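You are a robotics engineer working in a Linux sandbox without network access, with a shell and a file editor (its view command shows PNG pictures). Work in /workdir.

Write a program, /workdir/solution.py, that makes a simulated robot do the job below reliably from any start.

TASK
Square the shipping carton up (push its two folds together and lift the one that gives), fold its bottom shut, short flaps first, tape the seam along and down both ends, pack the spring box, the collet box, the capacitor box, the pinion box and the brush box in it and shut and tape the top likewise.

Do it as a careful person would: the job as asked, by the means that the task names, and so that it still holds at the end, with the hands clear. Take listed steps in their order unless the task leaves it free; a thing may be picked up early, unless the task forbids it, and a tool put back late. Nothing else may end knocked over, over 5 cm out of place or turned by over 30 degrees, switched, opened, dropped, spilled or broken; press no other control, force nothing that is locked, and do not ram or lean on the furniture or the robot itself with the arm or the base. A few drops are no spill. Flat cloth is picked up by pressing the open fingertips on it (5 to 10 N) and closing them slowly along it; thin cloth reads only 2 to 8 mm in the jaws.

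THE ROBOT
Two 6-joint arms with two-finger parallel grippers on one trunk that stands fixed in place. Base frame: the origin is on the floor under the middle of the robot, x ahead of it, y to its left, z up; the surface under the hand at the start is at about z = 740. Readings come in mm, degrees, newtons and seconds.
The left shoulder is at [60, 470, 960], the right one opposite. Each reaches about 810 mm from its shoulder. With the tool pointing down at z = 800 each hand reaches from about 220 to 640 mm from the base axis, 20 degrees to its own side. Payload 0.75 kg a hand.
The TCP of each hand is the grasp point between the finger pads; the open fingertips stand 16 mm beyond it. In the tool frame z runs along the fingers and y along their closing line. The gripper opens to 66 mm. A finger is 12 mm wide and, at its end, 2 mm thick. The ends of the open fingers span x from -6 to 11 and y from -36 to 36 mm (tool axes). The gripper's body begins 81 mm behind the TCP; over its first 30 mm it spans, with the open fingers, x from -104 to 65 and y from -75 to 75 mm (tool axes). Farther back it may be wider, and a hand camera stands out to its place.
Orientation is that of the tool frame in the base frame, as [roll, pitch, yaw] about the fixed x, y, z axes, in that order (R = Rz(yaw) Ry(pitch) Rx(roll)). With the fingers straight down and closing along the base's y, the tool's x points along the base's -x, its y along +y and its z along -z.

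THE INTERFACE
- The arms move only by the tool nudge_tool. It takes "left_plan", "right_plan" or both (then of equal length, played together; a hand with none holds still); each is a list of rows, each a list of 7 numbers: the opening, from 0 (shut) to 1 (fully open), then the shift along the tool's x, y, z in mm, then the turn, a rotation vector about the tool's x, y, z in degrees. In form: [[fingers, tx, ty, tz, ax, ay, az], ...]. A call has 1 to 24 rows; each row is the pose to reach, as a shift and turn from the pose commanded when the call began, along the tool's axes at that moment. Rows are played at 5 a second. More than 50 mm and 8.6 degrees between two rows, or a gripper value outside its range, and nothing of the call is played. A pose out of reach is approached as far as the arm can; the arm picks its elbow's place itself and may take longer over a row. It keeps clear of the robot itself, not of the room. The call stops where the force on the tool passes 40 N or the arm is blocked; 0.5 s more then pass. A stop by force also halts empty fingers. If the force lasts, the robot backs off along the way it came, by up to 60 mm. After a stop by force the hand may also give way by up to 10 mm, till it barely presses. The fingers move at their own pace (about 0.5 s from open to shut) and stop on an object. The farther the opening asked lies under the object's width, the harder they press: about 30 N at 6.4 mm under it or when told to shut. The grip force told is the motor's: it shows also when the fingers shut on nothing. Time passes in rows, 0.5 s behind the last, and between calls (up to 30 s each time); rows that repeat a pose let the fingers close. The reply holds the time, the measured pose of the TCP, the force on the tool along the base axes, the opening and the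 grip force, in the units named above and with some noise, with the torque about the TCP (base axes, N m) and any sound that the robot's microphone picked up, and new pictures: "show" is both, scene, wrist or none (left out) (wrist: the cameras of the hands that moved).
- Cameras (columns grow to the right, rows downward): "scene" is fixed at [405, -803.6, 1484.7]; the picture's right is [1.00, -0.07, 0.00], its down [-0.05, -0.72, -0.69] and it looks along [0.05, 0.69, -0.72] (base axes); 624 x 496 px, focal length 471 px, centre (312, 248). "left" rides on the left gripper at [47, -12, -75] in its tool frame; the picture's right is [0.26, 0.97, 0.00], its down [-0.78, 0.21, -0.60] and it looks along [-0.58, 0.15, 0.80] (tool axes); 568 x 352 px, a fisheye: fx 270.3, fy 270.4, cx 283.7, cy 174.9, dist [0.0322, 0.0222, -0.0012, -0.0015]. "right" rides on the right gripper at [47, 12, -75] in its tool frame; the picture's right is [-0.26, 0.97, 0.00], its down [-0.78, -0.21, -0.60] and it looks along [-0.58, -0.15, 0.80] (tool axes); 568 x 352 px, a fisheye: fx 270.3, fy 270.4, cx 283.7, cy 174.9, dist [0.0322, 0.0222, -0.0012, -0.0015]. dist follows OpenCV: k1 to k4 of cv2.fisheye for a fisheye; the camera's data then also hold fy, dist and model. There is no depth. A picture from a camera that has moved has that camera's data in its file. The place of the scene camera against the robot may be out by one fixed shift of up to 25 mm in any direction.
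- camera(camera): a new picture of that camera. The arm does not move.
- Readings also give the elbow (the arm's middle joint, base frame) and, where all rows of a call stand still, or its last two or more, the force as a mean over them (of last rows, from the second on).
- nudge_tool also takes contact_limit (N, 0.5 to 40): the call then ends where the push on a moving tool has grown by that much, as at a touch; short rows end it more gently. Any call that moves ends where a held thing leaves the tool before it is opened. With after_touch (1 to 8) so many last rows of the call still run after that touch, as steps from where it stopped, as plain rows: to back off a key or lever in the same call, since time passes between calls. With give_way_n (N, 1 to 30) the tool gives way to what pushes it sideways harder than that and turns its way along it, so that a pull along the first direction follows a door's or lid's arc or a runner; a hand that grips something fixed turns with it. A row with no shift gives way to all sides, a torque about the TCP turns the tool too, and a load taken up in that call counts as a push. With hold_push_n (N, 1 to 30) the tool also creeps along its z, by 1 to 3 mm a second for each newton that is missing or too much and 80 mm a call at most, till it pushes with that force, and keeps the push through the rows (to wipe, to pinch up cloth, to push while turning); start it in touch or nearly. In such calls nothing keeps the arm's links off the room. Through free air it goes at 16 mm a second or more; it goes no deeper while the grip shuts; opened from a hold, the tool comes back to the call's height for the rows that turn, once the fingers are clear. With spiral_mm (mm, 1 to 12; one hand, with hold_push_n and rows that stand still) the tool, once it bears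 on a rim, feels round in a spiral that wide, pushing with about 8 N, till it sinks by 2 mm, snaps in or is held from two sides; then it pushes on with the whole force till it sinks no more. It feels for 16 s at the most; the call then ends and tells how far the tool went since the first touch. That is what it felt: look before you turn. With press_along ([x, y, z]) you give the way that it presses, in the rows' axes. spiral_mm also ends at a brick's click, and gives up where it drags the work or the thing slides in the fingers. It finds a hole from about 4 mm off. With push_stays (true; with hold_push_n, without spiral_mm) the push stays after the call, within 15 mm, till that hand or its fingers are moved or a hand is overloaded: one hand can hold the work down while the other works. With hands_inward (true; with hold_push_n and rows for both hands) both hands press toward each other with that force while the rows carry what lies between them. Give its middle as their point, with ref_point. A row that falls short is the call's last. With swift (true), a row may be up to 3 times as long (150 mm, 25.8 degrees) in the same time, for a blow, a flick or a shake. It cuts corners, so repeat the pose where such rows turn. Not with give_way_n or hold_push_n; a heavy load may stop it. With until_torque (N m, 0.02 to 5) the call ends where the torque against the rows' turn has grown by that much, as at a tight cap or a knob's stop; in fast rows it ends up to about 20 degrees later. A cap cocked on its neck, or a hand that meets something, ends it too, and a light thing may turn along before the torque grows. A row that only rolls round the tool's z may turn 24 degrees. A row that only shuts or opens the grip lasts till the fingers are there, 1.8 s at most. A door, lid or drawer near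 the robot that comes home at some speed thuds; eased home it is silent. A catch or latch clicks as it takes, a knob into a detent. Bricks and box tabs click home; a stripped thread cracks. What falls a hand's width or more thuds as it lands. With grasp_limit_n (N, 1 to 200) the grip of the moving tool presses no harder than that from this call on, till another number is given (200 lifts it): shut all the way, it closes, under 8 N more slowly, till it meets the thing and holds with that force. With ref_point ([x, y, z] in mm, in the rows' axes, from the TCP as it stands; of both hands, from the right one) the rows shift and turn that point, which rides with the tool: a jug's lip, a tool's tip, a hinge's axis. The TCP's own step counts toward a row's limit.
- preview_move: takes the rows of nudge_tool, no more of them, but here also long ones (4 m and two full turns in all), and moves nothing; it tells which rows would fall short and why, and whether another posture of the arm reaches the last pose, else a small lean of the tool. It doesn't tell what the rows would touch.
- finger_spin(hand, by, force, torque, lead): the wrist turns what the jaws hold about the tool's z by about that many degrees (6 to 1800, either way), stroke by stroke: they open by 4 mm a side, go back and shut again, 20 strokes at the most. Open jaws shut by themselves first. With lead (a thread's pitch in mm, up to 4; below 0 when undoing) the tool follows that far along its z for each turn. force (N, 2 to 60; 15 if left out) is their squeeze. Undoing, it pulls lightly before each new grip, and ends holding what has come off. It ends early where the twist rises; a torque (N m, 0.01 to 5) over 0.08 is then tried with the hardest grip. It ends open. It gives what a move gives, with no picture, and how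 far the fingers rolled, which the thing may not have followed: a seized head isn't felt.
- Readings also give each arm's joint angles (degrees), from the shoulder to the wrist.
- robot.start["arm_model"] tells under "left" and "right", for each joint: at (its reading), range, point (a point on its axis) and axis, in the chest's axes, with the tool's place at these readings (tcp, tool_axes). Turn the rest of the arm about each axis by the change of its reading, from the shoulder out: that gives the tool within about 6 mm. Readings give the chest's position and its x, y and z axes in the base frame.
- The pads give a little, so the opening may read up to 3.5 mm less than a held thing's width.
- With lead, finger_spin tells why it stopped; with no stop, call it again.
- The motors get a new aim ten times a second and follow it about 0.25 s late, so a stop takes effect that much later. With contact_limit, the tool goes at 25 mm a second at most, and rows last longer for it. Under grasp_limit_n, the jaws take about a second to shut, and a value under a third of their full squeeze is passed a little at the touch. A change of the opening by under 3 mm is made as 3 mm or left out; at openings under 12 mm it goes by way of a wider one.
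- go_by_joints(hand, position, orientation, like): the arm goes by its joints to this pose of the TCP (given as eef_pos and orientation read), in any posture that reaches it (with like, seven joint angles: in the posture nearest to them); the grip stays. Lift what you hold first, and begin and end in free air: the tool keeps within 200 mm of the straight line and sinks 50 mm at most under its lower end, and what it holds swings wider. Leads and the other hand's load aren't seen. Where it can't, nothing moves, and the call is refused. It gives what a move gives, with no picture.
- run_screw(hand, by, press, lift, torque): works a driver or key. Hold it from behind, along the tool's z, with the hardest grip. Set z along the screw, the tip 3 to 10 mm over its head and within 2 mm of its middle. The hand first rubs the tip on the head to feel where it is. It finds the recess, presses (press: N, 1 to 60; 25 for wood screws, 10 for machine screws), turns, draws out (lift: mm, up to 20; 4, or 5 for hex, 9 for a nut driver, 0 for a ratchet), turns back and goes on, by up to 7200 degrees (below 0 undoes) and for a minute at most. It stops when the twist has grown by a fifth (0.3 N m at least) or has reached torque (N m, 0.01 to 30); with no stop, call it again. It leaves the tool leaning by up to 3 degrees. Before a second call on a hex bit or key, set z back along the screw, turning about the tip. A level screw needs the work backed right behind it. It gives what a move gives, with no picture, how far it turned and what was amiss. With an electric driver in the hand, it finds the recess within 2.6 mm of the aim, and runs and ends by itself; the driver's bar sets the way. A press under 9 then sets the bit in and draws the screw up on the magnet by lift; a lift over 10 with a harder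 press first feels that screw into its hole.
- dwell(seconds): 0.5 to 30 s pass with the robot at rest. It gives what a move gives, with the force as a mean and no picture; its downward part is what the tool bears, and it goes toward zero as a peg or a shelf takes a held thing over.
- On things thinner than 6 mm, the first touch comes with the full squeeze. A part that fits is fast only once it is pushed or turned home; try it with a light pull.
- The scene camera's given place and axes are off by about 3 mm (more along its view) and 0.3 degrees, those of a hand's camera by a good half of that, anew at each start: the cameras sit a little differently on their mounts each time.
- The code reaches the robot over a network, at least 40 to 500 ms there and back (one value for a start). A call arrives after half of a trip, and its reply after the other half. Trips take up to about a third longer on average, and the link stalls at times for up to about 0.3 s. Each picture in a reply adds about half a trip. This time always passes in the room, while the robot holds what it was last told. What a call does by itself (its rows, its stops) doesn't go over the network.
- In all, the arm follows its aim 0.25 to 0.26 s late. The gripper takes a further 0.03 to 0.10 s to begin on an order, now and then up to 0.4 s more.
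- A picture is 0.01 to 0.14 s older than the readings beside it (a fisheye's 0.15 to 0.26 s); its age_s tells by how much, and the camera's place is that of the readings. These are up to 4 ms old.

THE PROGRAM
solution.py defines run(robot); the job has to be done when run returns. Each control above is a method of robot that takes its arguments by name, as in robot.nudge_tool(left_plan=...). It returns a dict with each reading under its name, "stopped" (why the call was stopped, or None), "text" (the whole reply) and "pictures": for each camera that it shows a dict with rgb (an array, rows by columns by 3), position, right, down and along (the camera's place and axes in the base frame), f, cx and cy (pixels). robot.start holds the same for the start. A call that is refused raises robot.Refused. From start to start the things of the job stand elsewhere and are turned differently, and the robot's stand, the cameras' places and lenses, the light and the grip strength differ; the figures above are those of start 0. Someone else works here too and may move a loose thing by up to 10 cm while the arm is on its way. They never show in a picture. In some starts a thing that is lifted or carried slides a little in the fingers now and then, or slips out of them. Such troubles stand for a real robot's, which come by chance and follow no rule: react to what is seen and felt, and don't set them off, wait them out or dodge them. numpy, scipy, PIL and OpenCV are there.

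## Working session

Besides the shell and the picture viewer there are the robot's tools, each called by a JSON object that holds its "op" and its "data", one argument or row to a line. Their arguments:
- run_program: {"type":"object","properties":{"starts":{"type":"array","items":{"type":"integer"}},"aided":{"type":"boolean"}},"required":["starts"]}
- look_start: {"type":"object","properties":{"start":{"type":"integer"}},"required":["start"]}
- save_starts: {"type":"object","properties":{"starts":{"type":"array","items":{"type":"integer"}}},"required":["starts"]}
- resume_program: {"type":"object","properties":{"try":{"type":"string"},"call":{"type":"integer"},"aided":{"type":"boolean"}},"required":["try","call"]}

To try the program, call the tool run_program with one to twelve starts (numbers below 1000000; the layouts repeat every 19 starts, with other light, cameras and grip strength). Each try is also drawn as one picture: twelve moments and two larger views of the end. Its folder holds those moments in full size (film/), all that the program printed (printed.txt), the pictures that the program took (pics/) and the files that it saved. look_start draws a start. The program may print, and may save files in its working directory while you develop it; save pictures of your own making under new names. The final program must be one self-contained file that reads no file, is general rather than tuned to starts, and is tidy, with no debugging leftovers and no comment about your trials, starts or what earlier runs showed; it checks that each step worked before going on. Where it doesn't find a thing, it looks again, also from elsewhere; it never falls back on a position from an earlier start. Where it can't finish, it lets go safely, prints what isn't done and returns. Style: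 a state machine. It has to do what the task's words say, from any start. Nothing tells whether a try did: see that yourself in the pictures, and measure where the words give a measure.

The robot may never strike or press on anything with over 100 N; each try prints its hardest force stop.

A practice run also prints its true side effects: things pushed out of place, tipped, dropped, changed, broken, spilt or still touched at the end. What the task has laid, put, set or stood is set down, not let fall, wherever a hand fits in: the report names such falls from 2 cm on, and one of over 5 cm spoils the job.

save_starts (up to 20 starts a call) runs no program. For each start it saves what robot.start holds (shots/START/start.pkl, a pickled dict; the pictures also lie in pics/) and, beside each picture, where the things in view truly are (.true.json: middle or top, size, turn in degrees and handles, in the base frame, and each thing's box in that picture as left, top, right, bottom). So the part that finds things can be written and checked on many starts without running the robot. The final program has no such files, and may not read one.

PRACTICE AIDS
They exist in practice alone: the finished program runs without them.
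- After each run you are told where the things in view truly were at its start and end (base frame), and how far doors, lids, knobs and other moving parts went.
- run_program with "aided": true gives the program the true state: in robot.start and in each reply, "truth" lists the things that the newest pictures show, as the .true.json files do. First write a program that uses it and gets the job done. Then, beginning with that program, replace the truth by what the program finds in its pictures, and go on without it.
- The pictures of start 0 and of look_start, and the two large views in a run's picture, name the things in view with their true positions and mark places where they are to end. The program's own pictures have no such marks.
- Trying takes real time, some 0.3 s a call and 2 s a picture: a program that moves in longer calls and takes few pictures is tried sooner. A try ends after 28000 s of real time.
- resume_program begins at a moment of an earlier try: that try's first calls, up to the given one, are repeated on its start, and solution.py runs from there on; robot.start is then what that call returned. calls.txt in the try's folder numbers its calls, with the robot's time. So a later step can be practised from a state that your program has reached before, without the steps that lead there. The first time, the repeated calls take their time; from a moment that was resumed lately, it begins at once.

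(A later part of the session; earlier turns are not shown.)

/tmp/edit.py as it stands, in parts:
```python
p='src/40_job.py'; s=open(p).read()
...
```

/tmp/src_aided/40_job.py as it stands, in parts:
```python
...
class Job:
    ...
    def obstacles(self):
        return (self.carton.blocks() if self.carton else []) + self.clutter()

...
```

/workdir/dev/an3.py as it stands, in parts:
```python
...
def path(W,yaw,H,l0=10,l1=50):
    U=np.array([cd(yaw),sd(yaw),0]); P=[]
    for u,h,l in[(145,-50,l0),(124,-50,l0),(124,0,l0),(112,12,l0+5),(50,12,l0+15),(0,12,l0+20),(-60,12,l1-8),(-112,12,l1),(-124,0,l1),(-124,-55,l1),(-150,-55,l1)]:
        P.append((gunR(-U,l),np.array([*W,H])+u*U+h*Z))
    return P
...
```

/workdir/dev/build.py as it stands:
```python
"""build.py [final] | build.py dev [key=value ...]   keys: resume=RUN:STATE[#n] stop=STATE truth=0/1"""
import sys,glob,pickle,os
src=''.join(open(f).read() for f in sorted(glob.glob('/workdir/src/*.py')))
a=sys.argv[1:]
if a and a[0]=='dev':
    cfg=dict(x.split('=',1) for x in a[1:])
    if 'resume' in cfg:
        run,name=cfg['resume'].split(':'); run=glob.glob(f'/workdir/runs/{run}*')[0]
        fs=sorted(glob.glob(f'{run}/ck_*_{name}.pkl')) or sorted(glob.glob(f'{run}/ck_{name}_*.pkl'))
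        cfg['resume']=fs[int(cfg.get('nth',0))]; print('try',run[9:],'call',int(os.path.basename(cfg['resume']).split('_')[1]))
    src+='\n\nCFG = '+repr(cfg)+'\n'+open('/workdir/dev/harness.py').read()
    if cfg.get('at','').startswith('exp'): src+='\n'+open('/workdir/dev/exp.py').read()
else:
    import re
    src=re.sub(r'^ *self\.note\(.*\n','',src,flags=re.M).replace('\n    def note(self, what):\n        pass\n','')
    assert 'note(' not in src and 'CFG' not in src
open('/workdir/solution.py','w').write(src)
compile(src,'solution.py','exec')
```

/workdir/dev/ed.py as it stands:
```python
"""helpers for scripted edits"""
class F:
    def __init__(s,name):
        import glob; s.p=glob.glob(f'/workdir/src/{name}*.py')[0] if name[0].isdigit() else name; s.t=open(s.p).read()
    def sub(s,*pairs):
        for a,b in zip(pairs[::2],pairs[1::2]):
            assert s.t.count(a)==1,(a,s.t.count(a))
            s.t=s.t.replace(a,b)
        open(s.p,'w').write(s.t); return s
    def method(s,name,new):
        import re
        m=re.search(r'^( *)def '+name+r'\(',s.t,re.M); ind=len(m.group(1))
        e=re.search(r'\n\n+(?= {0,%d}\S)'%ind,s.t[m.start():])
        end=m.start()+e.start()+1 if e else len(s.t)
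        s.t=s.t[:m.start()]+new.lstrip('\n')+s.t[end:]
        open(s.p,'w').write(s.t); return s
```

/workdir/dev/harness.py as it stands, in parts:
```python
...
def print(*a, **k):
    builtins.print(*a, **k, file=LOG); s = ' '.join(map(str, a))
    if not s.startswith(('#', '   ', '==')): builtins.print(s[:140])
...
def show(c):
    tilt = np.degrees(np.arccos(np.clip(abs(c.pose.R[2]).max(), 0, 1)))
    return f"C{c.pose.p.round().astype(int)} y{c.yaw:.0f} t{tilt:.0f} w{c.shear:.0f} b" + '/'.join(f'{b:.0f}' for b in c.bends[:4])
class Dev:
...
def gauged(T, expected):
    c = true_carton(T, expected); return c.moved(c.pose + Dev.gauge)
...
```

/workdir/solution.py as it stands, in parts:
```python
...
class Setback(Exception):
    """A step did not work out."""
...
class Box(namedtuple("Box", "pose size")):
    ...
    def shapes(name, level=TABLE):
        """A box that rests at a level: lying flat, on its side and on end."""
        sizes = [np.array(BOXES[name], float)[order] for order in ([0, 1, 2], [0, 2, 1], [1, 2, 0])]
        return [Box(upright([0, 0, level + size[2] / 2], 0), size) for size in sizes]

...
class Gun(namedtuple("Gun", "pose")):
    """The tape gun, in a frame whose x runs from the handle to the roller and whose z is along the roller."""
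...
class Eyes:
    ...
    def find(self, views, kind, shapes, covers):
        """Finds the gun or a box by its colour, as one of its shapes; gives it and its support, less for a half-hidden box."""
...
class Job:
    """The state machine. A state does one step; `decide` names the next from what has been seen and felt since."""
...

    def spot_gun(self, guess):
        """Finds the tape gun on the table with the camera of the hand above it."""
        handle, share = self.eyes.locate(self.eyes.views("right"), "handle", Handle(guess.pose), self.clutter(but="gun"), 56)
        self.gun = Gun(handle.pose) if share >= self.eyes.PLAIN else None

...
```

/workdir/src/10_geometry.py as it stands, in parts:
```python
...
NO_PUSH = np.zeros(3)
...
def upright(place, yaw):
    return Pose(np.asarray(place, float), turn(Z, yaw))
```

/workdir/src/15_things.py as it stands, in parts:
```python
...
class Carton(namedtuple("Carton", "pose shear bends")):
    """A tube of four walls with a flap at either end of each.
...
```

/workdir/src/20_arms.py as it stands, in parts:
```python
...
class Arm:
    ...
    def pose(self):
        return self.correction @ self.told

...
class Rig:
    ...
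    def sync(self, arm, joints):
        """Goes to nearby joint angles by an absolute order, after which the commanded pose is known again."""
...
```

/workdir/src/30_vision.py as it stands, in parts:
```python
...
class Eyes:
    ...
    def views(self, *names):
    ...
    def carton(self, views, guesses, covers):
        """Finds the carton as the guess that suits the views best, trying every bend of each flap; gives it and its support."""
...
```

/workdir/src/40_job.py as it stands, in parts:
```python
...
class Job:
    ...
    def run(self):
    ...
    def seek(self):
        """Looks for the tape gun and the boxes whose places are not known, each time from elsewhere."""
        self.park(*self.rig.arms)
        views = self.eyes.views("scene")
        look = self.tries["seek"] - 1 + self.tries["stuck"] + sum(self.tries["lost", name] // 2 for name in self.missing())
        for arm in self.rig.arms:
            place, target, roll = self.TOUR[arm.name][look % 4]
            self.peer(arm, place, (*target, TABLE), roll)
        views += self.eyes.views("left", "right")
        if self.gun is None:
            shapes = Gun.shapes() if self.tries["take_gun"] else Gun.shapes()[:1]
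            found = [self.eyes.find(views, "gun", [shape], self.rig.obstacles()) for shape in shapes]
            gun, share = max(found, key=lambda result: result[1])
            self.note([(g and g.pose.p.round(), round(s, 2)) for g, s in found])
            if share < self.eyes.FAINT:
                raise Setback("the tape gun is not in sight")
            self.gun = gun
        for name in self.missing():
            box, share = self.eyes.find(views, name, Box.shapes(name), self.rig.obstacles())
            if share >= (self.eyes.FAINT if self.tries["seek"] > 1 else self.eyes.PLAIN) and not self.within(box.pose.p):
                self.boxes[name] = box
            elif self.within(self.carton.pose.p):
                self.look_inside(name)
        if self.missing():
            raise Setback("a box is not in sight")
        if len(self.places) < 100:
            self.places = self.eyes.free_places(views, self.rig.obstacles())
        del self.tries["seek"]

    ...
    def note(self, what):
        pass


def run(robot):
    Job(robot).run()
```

```bash
cd /workdir && sed -n '/^_play = Rig.play/,$p' dev/harness.py | cut -c1-260; python dev/build.py dev stop=clear rec=0
```

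```text
_play = Rig.play; PLAYS = open('plays.txt', 'w', buffering=1)
def play(s, tracks, **o):
    _play(s, tracks, **o)
    for a in tracks:
        sent = a.posture(a.sent + a.base) + a.offsets
        PLAYS.write(repr((s.robot.n, Dev.state, a.name, bool(a.synced), a.load is not None, *[np.round(v, 3).tolist() for v in (a.aim, a.drift, a.trim, a.push, a.joints, sent)])) + '\n')
Rig.play = play
Rig.note = lambda s, what: note(Dev.job, what)
def save(job, name):
    rig = job.rig; robot, obs = rig.robot, rig.obstacles; rig.robot = rig.obstacles = None
    pickle.dump((job, Dev.gauge), open(f'ck_{robot.n:04d}_{name}.pkl', 'wb')); rig.robot, rig.obstacles = robot, obs
class Loader(pickle.Unpickler):
    def find_class(s, m, n): return globals()[n] if n in globals() and not m.startswith(('numpy', 'scipy', 'builtins', 'collections')) else super().find_class(m, n)
def run(robot):
    import types
    m = sys.modules.get(Job.__module__)
    if m is None or getattr(m, 'Job', None) is not Job:
        m = sys.modules[Job.__module__] = types.ModuleType(Job.__module__); m.__dict__.update(globals())
    Dev.t0 = time.time()
    if 'resume' in CFG:
        Dev.n0 = int(CFG['resume'].split('/')[-1].split('_')[1])
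        job, Dev.gauge = Loader(open(CFG['resume'], 'rb')).load(); job.rig.robot = Counted(robot, Dev.n0)
        job.rig.obstacles = lambda: job.clutter() + (job.carton.blocks() if job.carton else [])
        fresh = Job(types.SimpleNamespace(start={**robot.start, 'pictures': {'scene': {'position': [0, 0, 0]}}})); job.__dict__ = {**fresh.__dict__, **job.__dict__}; job.eyes.__dict__ = {**fresh.eyes.__dict__, **job.eyes.__dict__}
        job.rig.__dict__ = {**fresh.rig.__dict__, **job.rig.__dict__}
        for a in job.rig.arms: a.__dict__ = {**Arm(a.name, robot.start).__dict__, **a.__dict__}
    else: job = Job(Counted(robot))
    Dev.job = job
    try: globals()[CFG['at']](job) if 'at' in CFG else job.run()
    except Stop: pass
    print('\n' * 0 + f'end r={time.time() - Dev.t0:.0f} cpu={time.process_time():.0f}')
```

{"op": "run_program", "data": {
  "starts": [3047],
  "aided": true
}}

```text
start 3047: the program ran to its end; ended at 131 s after 44 calls; force stops 0; side effects: none; picture: runs/144_start3047/film.png
truly, at the start (base frame, mm): spring box middle [345.0, 177.0, 753.0], turned -82.0 degrees; shipping carton inside top [431.0, -183.0, 818.0], turned -113.0 degrees; collet box middle [399.0, 8.0, 755.0], turned -98.0 degrees; capacitor box middle [473.0, 25.0, 756.0], turned -100.0 degrees; pinion box middle [307.0, 87.0, 758.0], turned -149.0 degrees; brush box middle [564.0, -21.0, 752.0], turned -151.0 degrees; shipping carton back top flap middle [492.0, -371.0, 751.0], turned to 0.0 degrees (shut 90.0, open 0.0); shipping carton back wall middle [412.0, -338.0, 751.0], turned to 178.0 degrees (shut 90.0, open 0.0); shipping carton left bottom flap middle [407.0, -135.0, 748.0], turned to 0.0 degrees (shut 90.0, open 0.0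); shipping carton back bottom flap middle [332.0, -304.0, 751.0], turned to 0.0 degrees (shut 90.0, open 0.0); shipping carton right bottom flap middle [322.0, -338.0, 744.0], turned to -0.0 degrees (shut 90.0, open 0.0); shipping carton front bottom flap middle [390.0, -166.0, 742.0], turned to 0.0 degrees (shut 90.0, open 0.0); shipping carton front top flap middle [549.0, -232.0, 742.0], turned to 0.0 degrees (shut 90.0, open 0.0); shipping carton left wall middle [483.0, -167.0, 748.0], turned to 2.0 degrees (shut 90.0, open 0.0); shipping carton left top flap middle [559.0, -198.0, 748.0], turned to 0.0 degrees (shut 90.0, open 0.0); red tape gun middle [566.0, -617.0, 769.0], turned 8.0 degrees
truly, at the end (base frame, mm): spring box middle [345.0, 177.0, 753.0], turned -82.0 degrees; shipping carton inside top [431.0, -183.0, 818.0], turned -113.0 degrees; collet box middle [399.0, 8.0, 755.0], turned -98.0 degrees; capacitor box middle [473.0, 25.0, 756.0], turned -100.0 degrees; pinion box middle [307.0, 87.0, 758.0], turned -149.0 degrees; brush box middle [564.0, -21.0, 752.0], turned -151.0 degrees; shipping carton back wall middle [412.0, -338.0, 751.0], turned to 178.0 degrees (shut 90.0, open 0.0); shipping carton right bottom flap middle [322.0, -338.0, 744.0], turned to -0.0 degrees (shut 90.0, open 0.0); shipping carton back bottom flap middle [332.0, -304.0, 751.0], turned to 0.0 degrees (shut 90.0, open 0.0); shipping carton back top flap middle [492.0, -371.0, 751.0], turned to 0.0 degrees (shut 90.0, open 0.0); shipping carton front bottom flap middle [390.0, -166.0, 742.0], turned to 0.0 degrees (shut 90.0, open 0.0); shipping carton left wall middle [483.0, -167.0, 748.0], turned to 2.0 degrees (shut 90.0, open 0.0); shipping carton front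 top flap middle [549.0, -232.0, 742.0], turned to 0.0 degrees (shut 90.0, open 0.0); shipping carton left bottom flap middle [407.0, -135.0, 748.0], turned to 0.0 degrees (shut 90.0, open 0.0); shipping carton left top flap middle [559.0, -198.0, 748.0], turned to 0.0 degrees (shut 90.0, open 0.0); red tape gun middle [566.0, -617.0, 769.0], turned 8.0 degrees
truly, parts that move: shipping carton back top flap turns from 90 (shut) to 0 (open) degrees: 0 at the start, 0 to 0 on the way, 0 at the end; shipping carton back wall turns from 90 (shut) to 0 (open) degrees: 178 at the start, 178 to 178 on the way, 178 at the end; shipping carton left bottom flap turns from 90 (shut) to 0 (open) degrees: 0 at the start, 0 to 0 on the way, 0 at the end; shipping carton back bottom flap turns from 90 (shut) to 0 (open) degrees: 0 at the start, 0 to 0 on the way, 0 at the end; shipping carton right bottom flap turns from 90 (shut) to 0 (open) degrees: -0 at the start, -0 to -0 on the way, -0 at the end; shipping carton front bottom flap turns from 90 (shut) to 0 (open) degrees: 0 at the start, 0 to 0 on the way, 0 at the end; shipping carton front top flap turns from 90 (shut) to 0 (open) degrees: 0 at the start, 0 to 0 on the way, 0 at the end; shipping carton left wall turns from 90 (shut) to 0 (open) degrees: 2 at the start, 2 to 2 on the way, 2 at the end
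end r=49 cpu=6
```

```bash
cd /workdir && ls runs/144_start3047/*.pkl; cat runs/144_start3047/log.txt | head -14 | cut -c1-170; grep -n "synced\|\.sent\b" src/*.py | cut -c1-190; cat dev/exp.py | head -5; sed -n '/def travel/,/def begin/p' src/20_arms.py | head -40
```

```text
runs/144_start3047/ck_0000_survey.pkl
runs/144_start3047/ck_0036_seek.pkl
runs/144_start3047/ck_0044_clear.pkl
== #0 t=0 r=0 survey
   locate 0.98 d[-3 13  0] y-0 w-0 b0/0/0/0  C[ 441 -269  746] y-113 t0 w2 b-0/0/0/0 
   locate 0.98 d[-3 14  0] y-0 w-0 b0/0/0/0  C[ 441 -268  746] y-113 t0 w2 b-0/0/0/0 
   calibrate gauge [4.8 1.5 0.3] [-0.6 -0.3  0.2  0.1 -1.1  2.5] [-6.1 -0.1 -0.4] [-1.2  0.  -0.4  1.9  1.6 -0.9] [ 4.8  1.2 -0.9] 
== #36 t=111 r=39 seek
   find gun 0.97 d[-1 -1  0] y-1 
#44 [(array([ 569., -617.,  769.]), np.float64(0.97))] l[ 1 -1  1]o66 r[ 0  0 -2]o66 C[ 446 -267  747] y-113 t0 w2 b-0/0/0/0
   find spr 0.95 d[-1  0  0] y-1 
   find col 0.80 d[ 1 -1  0] y-2 
   find cap 0.82 d[ 7 -2  0] y0 
   find pin 0.90 d[ 0 -1  0] y0 
   find bru 0.95 d[ 1 -2  0] y-0 
   free_places 937 [ 255. -450.] [585. 270.] 
== #44 t=130 r=49 clear
src/20_arms.py:72:        self.sent, self.aim, self.push = self.told, self.joints.copy(), NO_PUSH
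src/20_arms.py:73:        self.drift, self.trim, self.synced = np.zeros(6), np.zeros(6), False
src/20_arms.py:212:                steps[arm] = (rows[arm][-1][0] if rows[arm] else arm.sent), arm.command(joints, push)
src/20_arms.py:222:                origin = arm.sent.back(Arm.TIP)
src/20_arms.py:226:                arm.sent = part[-1][0]
src/20_arms.py:232:                    arm.synced = False
src/20_arms.py:258:        if any(not arm.synced and norm(arm.pose.p - arm.target.p) > 60 for arm in ways):
src/20_arms.py:305:        arm.sent, arm.aim, arm.push, arm.synced = pose, joints, NO_PUSH, True
src/20_arms.py:352:        if not arm.synced or np.abs(arm.joints - joints).max() > 8 or norm(arm.pose.p - arm.target.p) > 18:
def exp_topple(job):
    rig=job.rig; name='capacitor'; arm=job.left
    for off,force,lean in eval(CFG['v']):
        box=job.boxes[name]
        (length, thickness, height), (along, across, _) = box.size, box.pose.R.T
    def travel(self, arm, goal, grip=None, pace=7.0):
        """Takes a hand through free air to a pose or to joint angles."""
        joints = arm.solve(goal) if isinstance(goal, Pose) else goal
        stops = self.route(arm, joints)
        arm.trim = np.zeros(6)
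        for a, b in zip(stops, stops[1:]):
            count = int(1.5 * (np.abs(b - a) * [1.8, 1.8, 1.6, 0.8, 1, 0.7]).max() / pace) + 2
            shares = (1 - cos(np.arange(1, count + 1) * 180 / count)) / 2
            self.play({arm: [(a + (b - a) * share, arm.grip if grip is None else grip, NO_PUSH) for share in shares]})
        if not arm.synced or np.abs(arm.joints - joints).max() > 8 or norm(arm.pose.p - arm.target.p) > 18:
            self.sync(arm, joints)
        if np.abs(arm.joints - joints).max() > 8:
            self.halt(f"the {arm.name} arm did not get there")

    def begin(self, arm, ways, grip=None, avoid=(), enough=25):
```

```bash
cd /workdir && cp dev/exp.py keep/exp_topple.py && cat > dev/exp.py <<'E'
def exp_gun(job):
    rig = job.rig; robot = rig.robot
    for a in rig.arms:
        a.sent, a.aim, a.push, a.drift, a.trim, a.synced = a.told, a.joints.copy(), NO_PUSH, np.zeros(6), np.zeros(6), False
    for a in rig.arms:
        rig.sync(a, job.PARKED.copy())
    job.eyes.views('scene'); T = Dev.T
    job.carton = Carton(upright([443, -158, job.carton.pose.p[2] + 119], -45), 90.0, (89.0, 50.0, 89.0, 50.0) + (0.0,) * 4)
    try: job.carton = gauged(T, job.carton)
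    except Exception as e: print('no truth', repr(e))
    print(show(job.carton))
    job.boxes = {}
    job.gun_home, job.gun = job.gun, None
    job.tries = Counter(take_gun=1)
    job.guesses = []
    job.run()
E
python dev/build.py dev resume=144:clear at=exp_gun rec=0 snap=scene snapin=lay_gun stop=pack
```

```text
try runs/144_start3047 call 44
```

{"op": "resume_program", "data": {
  "try": "143_start3047",
  "call": 330,
  "aided": true
}}

```text
start 3047: the program ran to its end; ended at 1868 s after 291 calls; force stops 0; side effects: none; picture: runs/145_start3047/film.png
truly, at the start (base frame, mm): spring box middle [345.0, 177.0, 753.0], turned -82.0 degrees; shipping carton inside top [431.0, -183.0, 818.0], turned -113.0 degrees; collet box middle [399.0, 8.0, 755.0], turned -98.0 degrees; capacitor box middle [473.0, 25.0, 756.0], turned -100.0 degrees; pinion box middle [307.0, 87.0, 758.0], turned -149.0 degrees; brush box middle [564.0, -21.0, 752.0], turned -151.0 degrees; shipping carton back top flap middle [492.0, -371.0, 751.0], turned to 0.0 degrees (shut 90.0, open 0.0); shipping carton back wall middle [412.0, -338.0, 751.0], turned to 178.0 degrees (shut 90.0, open 0.0); shipping carton left bottom flap middle [407.0, -135.0, 748.0], turned to 0.0 degrees (shut 90.0, open 0.0); shipping carton back bottom flap middle [332.0, -304.0, 751.0], turned to 0.0 degrees (shut 90.0, open 0.0); shipping carton right bottom flap middle [322.0, -338.0, 744.0], turned to -0.0 degrees (shut 90.0, open 0.0); shipping carton front bottom flap middle [390.0, -166.0, 742.0], turned to 0.0 degrees (shut 90.0, open 0.0); shipping carton front top flap middle [549.0, -232.0, 742.0], turned to 0.0 degrees (shut 90.0, open 0.0); shipping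 carton left wall middle [483.0, -167.0, 748.0], turned to 2.0 degrees (shut 90.0, open 0.0); shipping carton left top flap middle [559.0, -198.0, 748.0], turned to 0.0 degrees (shut 90.0, open 0.0); red tape gun middle [566.0, -617.0, 769.0], turned 8.0 degrees
truly, at the end (base frame, mm): shipping carton middle [386.0, -161.0, 864.0], turned -57.0 degrees; spring box middle [345.0, 177.0, 753.0], turned -82.0 degrees; collet box middle [516.0, 252.0, 755.0], turned -180.0 degrees; capacitor box middle [427.0, 237.0, 756.0], turned -180.0 degrees; pinion box middle [307.0, 87.0, 758.0], turned -149.0 degrees; brush box middle [410.0, 136.0, 752.0], turned -140.0 degrees
truly, parts that move: shipping carton back top flap turns from 90 (shut) to 0 (open) degrees: 0 at the start, -0.2 to 7.4 on the way, 0.8 at the end; shipping carton back wall turns from 90 (shut) to 0 (open) degrees: 178 at the start, 45.6 to 178 on the way, 92.5 at the end; shipping carton left bottom flap turns from 90 (shut) to 0 (open) degrees: 0 at the start, 0 to 142.6 on the way, 88.6 at the end; shipping carton back bottom flap turns from 90 (shut) to 0 (open) degrees: 0 at the start, -7.6 to 90.7 on the way, 53.2 at the end; shipping carton right bottom flap turns from 90 (shut) to 0 (open) degrees: -0 at the start, -0.1 to 141.5 on the way, 88.8 at the end; shipping carton front bottom flap turns from 90 (shut) to 0 (open) degrees: 0 at the start, -3 to 79 on the way, 44.8 at the end; shipping carton front top flap turns from 90 (shut) to 0 (open) degrees: 0 at the start, -3.9 to 3.5 on the way, 0 at the end; shipping carton left wall turns from 90 (shut) to 0 (open) degrees: 2 at the start, 2 to 134.4 on the way, 87.5 at the end
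C[ 461 -235  864] y-45 t0 w26 b89/50/89/46
place: the carton is not as it was
inspect: the carton is not in sight
inspect: the carton is not in sight
inspect: the carton is not in sight
place: the carton is not as it was
inspect: the carton is not in sight
inspect: the carton is not in sight
inspect: the carton is not in sight
place: the carton is not as it was
place: the fingers have missed the flap
place: the fingers have missed the flap
place: the fingers have missed the flap
inspect: the carton is not in sight
inspect: the carton is not in sight
inspect: the carton is not in sight
inspect: the carton is not in sight
inspect: the carton is not in sight
Giving up at 'inspect': the bottom is not shut and taped; the spring box is not packed; the collet box is not packed; the capacitor box is n
end r=463 cpu=110
```

```bash
cd /workdir && head -44 runs/145_start3047/log.txt | cut -c1-175; ls runs/145_start3047/snap* runs/145_start3047/ck_* | head -14 | xargs -n1 basename | tr '\n' ' '
```

```text
C[ 461 -235  864] y-45 t0 w26 b89/50/89/46
== #47 t=934 r=2 seek
   find gun 0.78 at [ 488. -648.  769.] ? 4s
   find gun 0.93 at [ 470. -635.  788.] ? 
#55 [(array([ 488., -648.,  769.]), np.float64(0.78)), (array([ 470., -635.,  788.]), np.float64(0.93))] l[0 1 1]o66 r[ 1  0 -1]o66 C[ 445 -160  864] y-45 t0 w87 b89/53/89/46
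   find spr 0.92 d[ 0 -1  0] y-0 
   find col 0.96 d[ 4 -1  0] y1 
   find cap 0.96 d[ 2 -1  0] y-1 
   find pin 0.90 d[ 0 -1  0] y0 
   find bru 0.95 d[-1 -2  0] y0 
== #55 t=951 r=16 lay_gun
   locate han 0.85 at [ 468. -637.  788.] ? 
#60 ('gripped', 33.7) l[ 0 -1  2]o66 r[ 1 -1  1]o34 C[ 445 -161  864] y-45 t0 w87 b89/53/89/46
#62 leaned l[ 0 -1  2]o66 r[0 0 1]o34 
== #65 t=983 r=30 seek
   find gun 0.97 at [ 489. -696.  769.] ? 
   find gun 0.93 at [ 482. -685.  788.] ? 
#75 [(array([ 489., -696.,  769.]), np.float64(0.97)), (array([ 482., -685.,  788.]), np.float64(0.93))] l[0 1 1]o66 r[-1  1 -1]o66 C[ 445 -160  864] y-45 t0 w87 b89/53/89/46
== #75 t=1015 r=45 take_gun
   locate han 0.92 at [ 486. -699.  769.] ? 
#81 gripped l[ 0 -1  2]o66 r[ 0  2 -2]o22 C[ 445 -161  864] y-45 t0 w87 b89/53/89/46
== #83 t=1039 r=56 put_gun
#88 down r[ 5 -1  7]o22 C[ 445 -160  865] y-45 t0 w87 b89/50/89/46 roller[ 543 -145 -144] lean84 hold[-57 -22 -12] s67
   locate han 0.94 at [ 572. -612.  769.] ? 
== #92 t=1063 r=69 place
#99 [(48, -1), (40, -1)] l[ 2  0 10]o66 r[-1  1  1]o66 C[ 435 -171  866] y-44 t1 w87 b89/53/89/45
   locate 0.44 d[-18  66  -2] y-2 w-59 b9/-4/14/-9  C[ 435 -171  866] y-44 t1 w87 b89/53/89/45 
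place: the carton is not as it was
   carton 0.59 d[ 17 -53   0] y1 w-46 b-6/-72/-10/1  C[ 433 -173  864] y-45 t0 w88 b89/53/89/45 5s
inspect: the carton is not in sight
   carton 0.56 d[-20  71   0] y0 w-58 b-16/-2/-6/-140  C[ 433 -173  864] y-45 t0 w88 b89/53/89/45 6s
inspect: the carton is not in sight
   carton 0.54 d[ 20 -58   0] y0 w-47 b-2/-146/-10/2  C[ 433 -173  864] y-45 t0 w88 b89/53/89/45 6s
inspect: the carton is not in sight
   carton 0.65 d[-17  66   0] y-0 w-57 b13/0/16/-130  C[ 433 -173  864] y-45 t0 w88 b89/53/89/45 6s
== #146 t=1240 r=169 place
   locate 0.53 d[-13  60   0] y-1 w-57 b-10/-3/9/-137  C[ 433 -173  864] y-45 t0 w88 b89/53/89/45 
place: the carton is not as it was
   carton 0.58 d[-18  67   0] y0 w-57 b49/1/-14/-133  C[ 433 -173  864] y-45 t0 w88 b89/53/89/45 6s
inspect: the carton is not in sight
   carton 0.58 d[-20  66   0] y0 w-56 b13/-2/1/-123  C[ 433 -173  864] y-45 t0 w88 b89/53/89/45 6s
inspect: the carton is not in sight
   carton 0.54 d[-18  68   0] y0 w-57 b-15/1/4/-135  C[ 433 -173  864] y-45 t0 w88 b89/53/89/45 6s
inspect: the carton is not in sight
ck_0047_seek.pkl ck_0055_lay_gun.pkl ck_0065_seek.pkl ck_0075_take_gun.pkl ck_0083_put_gun.pkl ck_0092_place.pkl ck_0109_inspect.pkl ck_0118_inspect.pkl ck_0129_inspect.pkl ck_0140_inspect.pkl ck_0146_place.pkl ck_0162_inspect.pkl ck_0171_inspect.pkl ck_0182_inspect.pkl 
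```

```bash
cd /workdir && python - <<'E'
import sys; sys.path.insert(0,'/workdir/dev')
from ed import F
F('40').sub('''            shapes = Gun.shapes() if self.tries["take_gun"] else Gun.shapes()[:1]
            found = [self.eyes.find(views, "gun", [shape], self.rig.obstacles()) for shape in shapes]
            gun, share = max(found, key=lambda result: result[1])
            self.note([(g and g.pose.p.round(), round(s, 2)) for g, s in found])
            if share < self.eyes.FAINT:
                raise Setback("the tape gun is not in sight")
            self.gun = gun
''','''            self.gun = self.find_gun(views)
''','''    def spot_gun(self, guess):
''','''    def find_gun(self, views):
        """Finds the tape gun on its side. Once it was handled it may stand; a failed grip counts against its shape."""
        lying, standing = Gun.shapes()
        gun, share = self.eyes.find(views, "gun", [lying], self.rig.obstacles())
        if self.tries["take_gun"]:
            other, other_share = self.eyes.find(views, "gun", [standing], self.rig.obstacles())
            if other_share - share > max(0.13 + 0.1 * self.tries["lay_gun"] - 0.05 * self.tries["take_gun"], 0):
                gun, share = other, other_share
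        if share < self.eyes.FAINT:
            raise Setback("the tape gun is not in sight")
        return gun

    def spot_gun(self, guess):
''')
E
python dev/build.py && awk 'length>130' solution.py | wc -l && diff keep/final_142.py solution.py; cp solution.py keep/final_146.py; cp -r src keep/src_146; python - <<'E'
import sys; sys.path.insert(0,'/workdir')
import solution as s, types
from collections import Counter
for tries,shares in (({},(0.97,0.99)),({'take_gun':1},(0.78,0.93)),({'take_gun':1,'lay_gun':1},(0.97,0.93)),({'take_gun':1},(0.9,0.93))):
    j=types.SimpleNamespace(tries=Counter(tries),rig=types.SimpleNamespace(obstacles=lambda:[]),eyes=types.SimpleNamespace(FAINT=0.6,find=lambda v,k,sh,c:(sh[0],shares[int(sh[0].standing)])))
    print(tries,shares,s.Job.find_gun(j,[]).standing)
E
rm -rf /workdir/__pycache__
```

```text
0
244a245,253
>     @classmethod
>     def shapes(cls):
>         """The gun on its side, and standing on its roll and the end of its handle."""
>         return [cls(upright([0, 0, TABLE + cls.ON_SIDE], 0)), cls(Pose((TABLE + 48) * Z, turn(Y, -20.5) @ turn(X, -90)))]
> 
>     @property
>     def standing(self):
>         return self.pose.R[2, 2] < 0.5
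> 
247a257,261
>     def leaning(self):
>         """The way of a hand that holds the standing gun's handle and leans it over the rim of its roll."""
>         hand, rim = self.pose @ Pose(np.array([-75.0, -5, 1]), axes(Y, X)), self.pose.at([19, 59, -24])
>         return [hand.turned(np.cross(self.pose.R[:, 2], Z), angle, rim) for angle in range(0, 56, 11)]
> 
1199a1214,1215
>         if self.gun.standing:
>             return self.lay_gun
1346,1349c1362
<             gun, share = self.eyes.find(views, "gun", [Gun(upright([0, 0, TABLE + Gun.ON_SIDE], 0))], self.rig.obstacles())
<             if share < self.eyes.FAINT:
<                 raise Setback("the tape gun is not in sight")
<             self.gun = gun
---
>             self.gun = self.find_gun(views)
1999a2013,2024
>     def find_gun(self, views):
>         """Finds the tape gun on its side. Once it was handled it may stand; a failed grip counts against its shape."""
>         lying, standing = Gun.shapes()
>         gun, share = self.eyes.find(views, "gun", [lying], self.rig.obstacles())
>         if self.tries["take_gun"]:
>             other, other_share = self.eyes.find(views, "gun", [standing], self.rig.obstacles())
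>             if other_share - share > max(0.13 + 0.1 * self.tries["lay_gun"] - 0.05 * self.tries["take_gun"], 0):
>                 gun, share = other, other_share
>         if share < self.eyes.FAINT:
>             raise Setback("the tape gun is not in sight")
>         return gun
> 
2003a2029,2046
> 
>     def lay_gun(self):
>         """Lays the tape gun on its side again where it has landed on its roll."""
>         rig, arm, way = self.rig, self.right, self.gun.leaning()
>         rig.begin(arm, {0: [way[0].back(100), *way]}, 1.0)
>         self.spot_gun(self.gun)
>         if self.gun is None:
>             raise Setback("the tape gun is not where it was")
>         way, self.gun = self.gun.leaning(), None
>         rig.move({arm: way[0].back(50)})
>         rig.settle([arm])
>         rig.move({arm: way[0]}, step=12)
>         rig.jaws({arm: 0.0}, 8, grasp_limit_n=30)
>         if not 28 < arm.opening < 44:
>             raise Setback("the fingers have missed the tape gun's handle")
>         rig.move({arm: way[1:]}, step=5, sweep=3)
>         rig.jaws({arm: 0.8}, grasp_limit_n=200)
>         rig.move({arm: [way[-1].back(70), way[-1].back(70) + 120 * Z]}, step=10)
{} (0.97, 0.99) False
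{'take_gun': 1} (0.78, 0.93) True
{'take_gun': 1, 'lay_gun': 1} (0.97, 0.93) False
{'take_gun': 1} (0.9, 0.93) False
```

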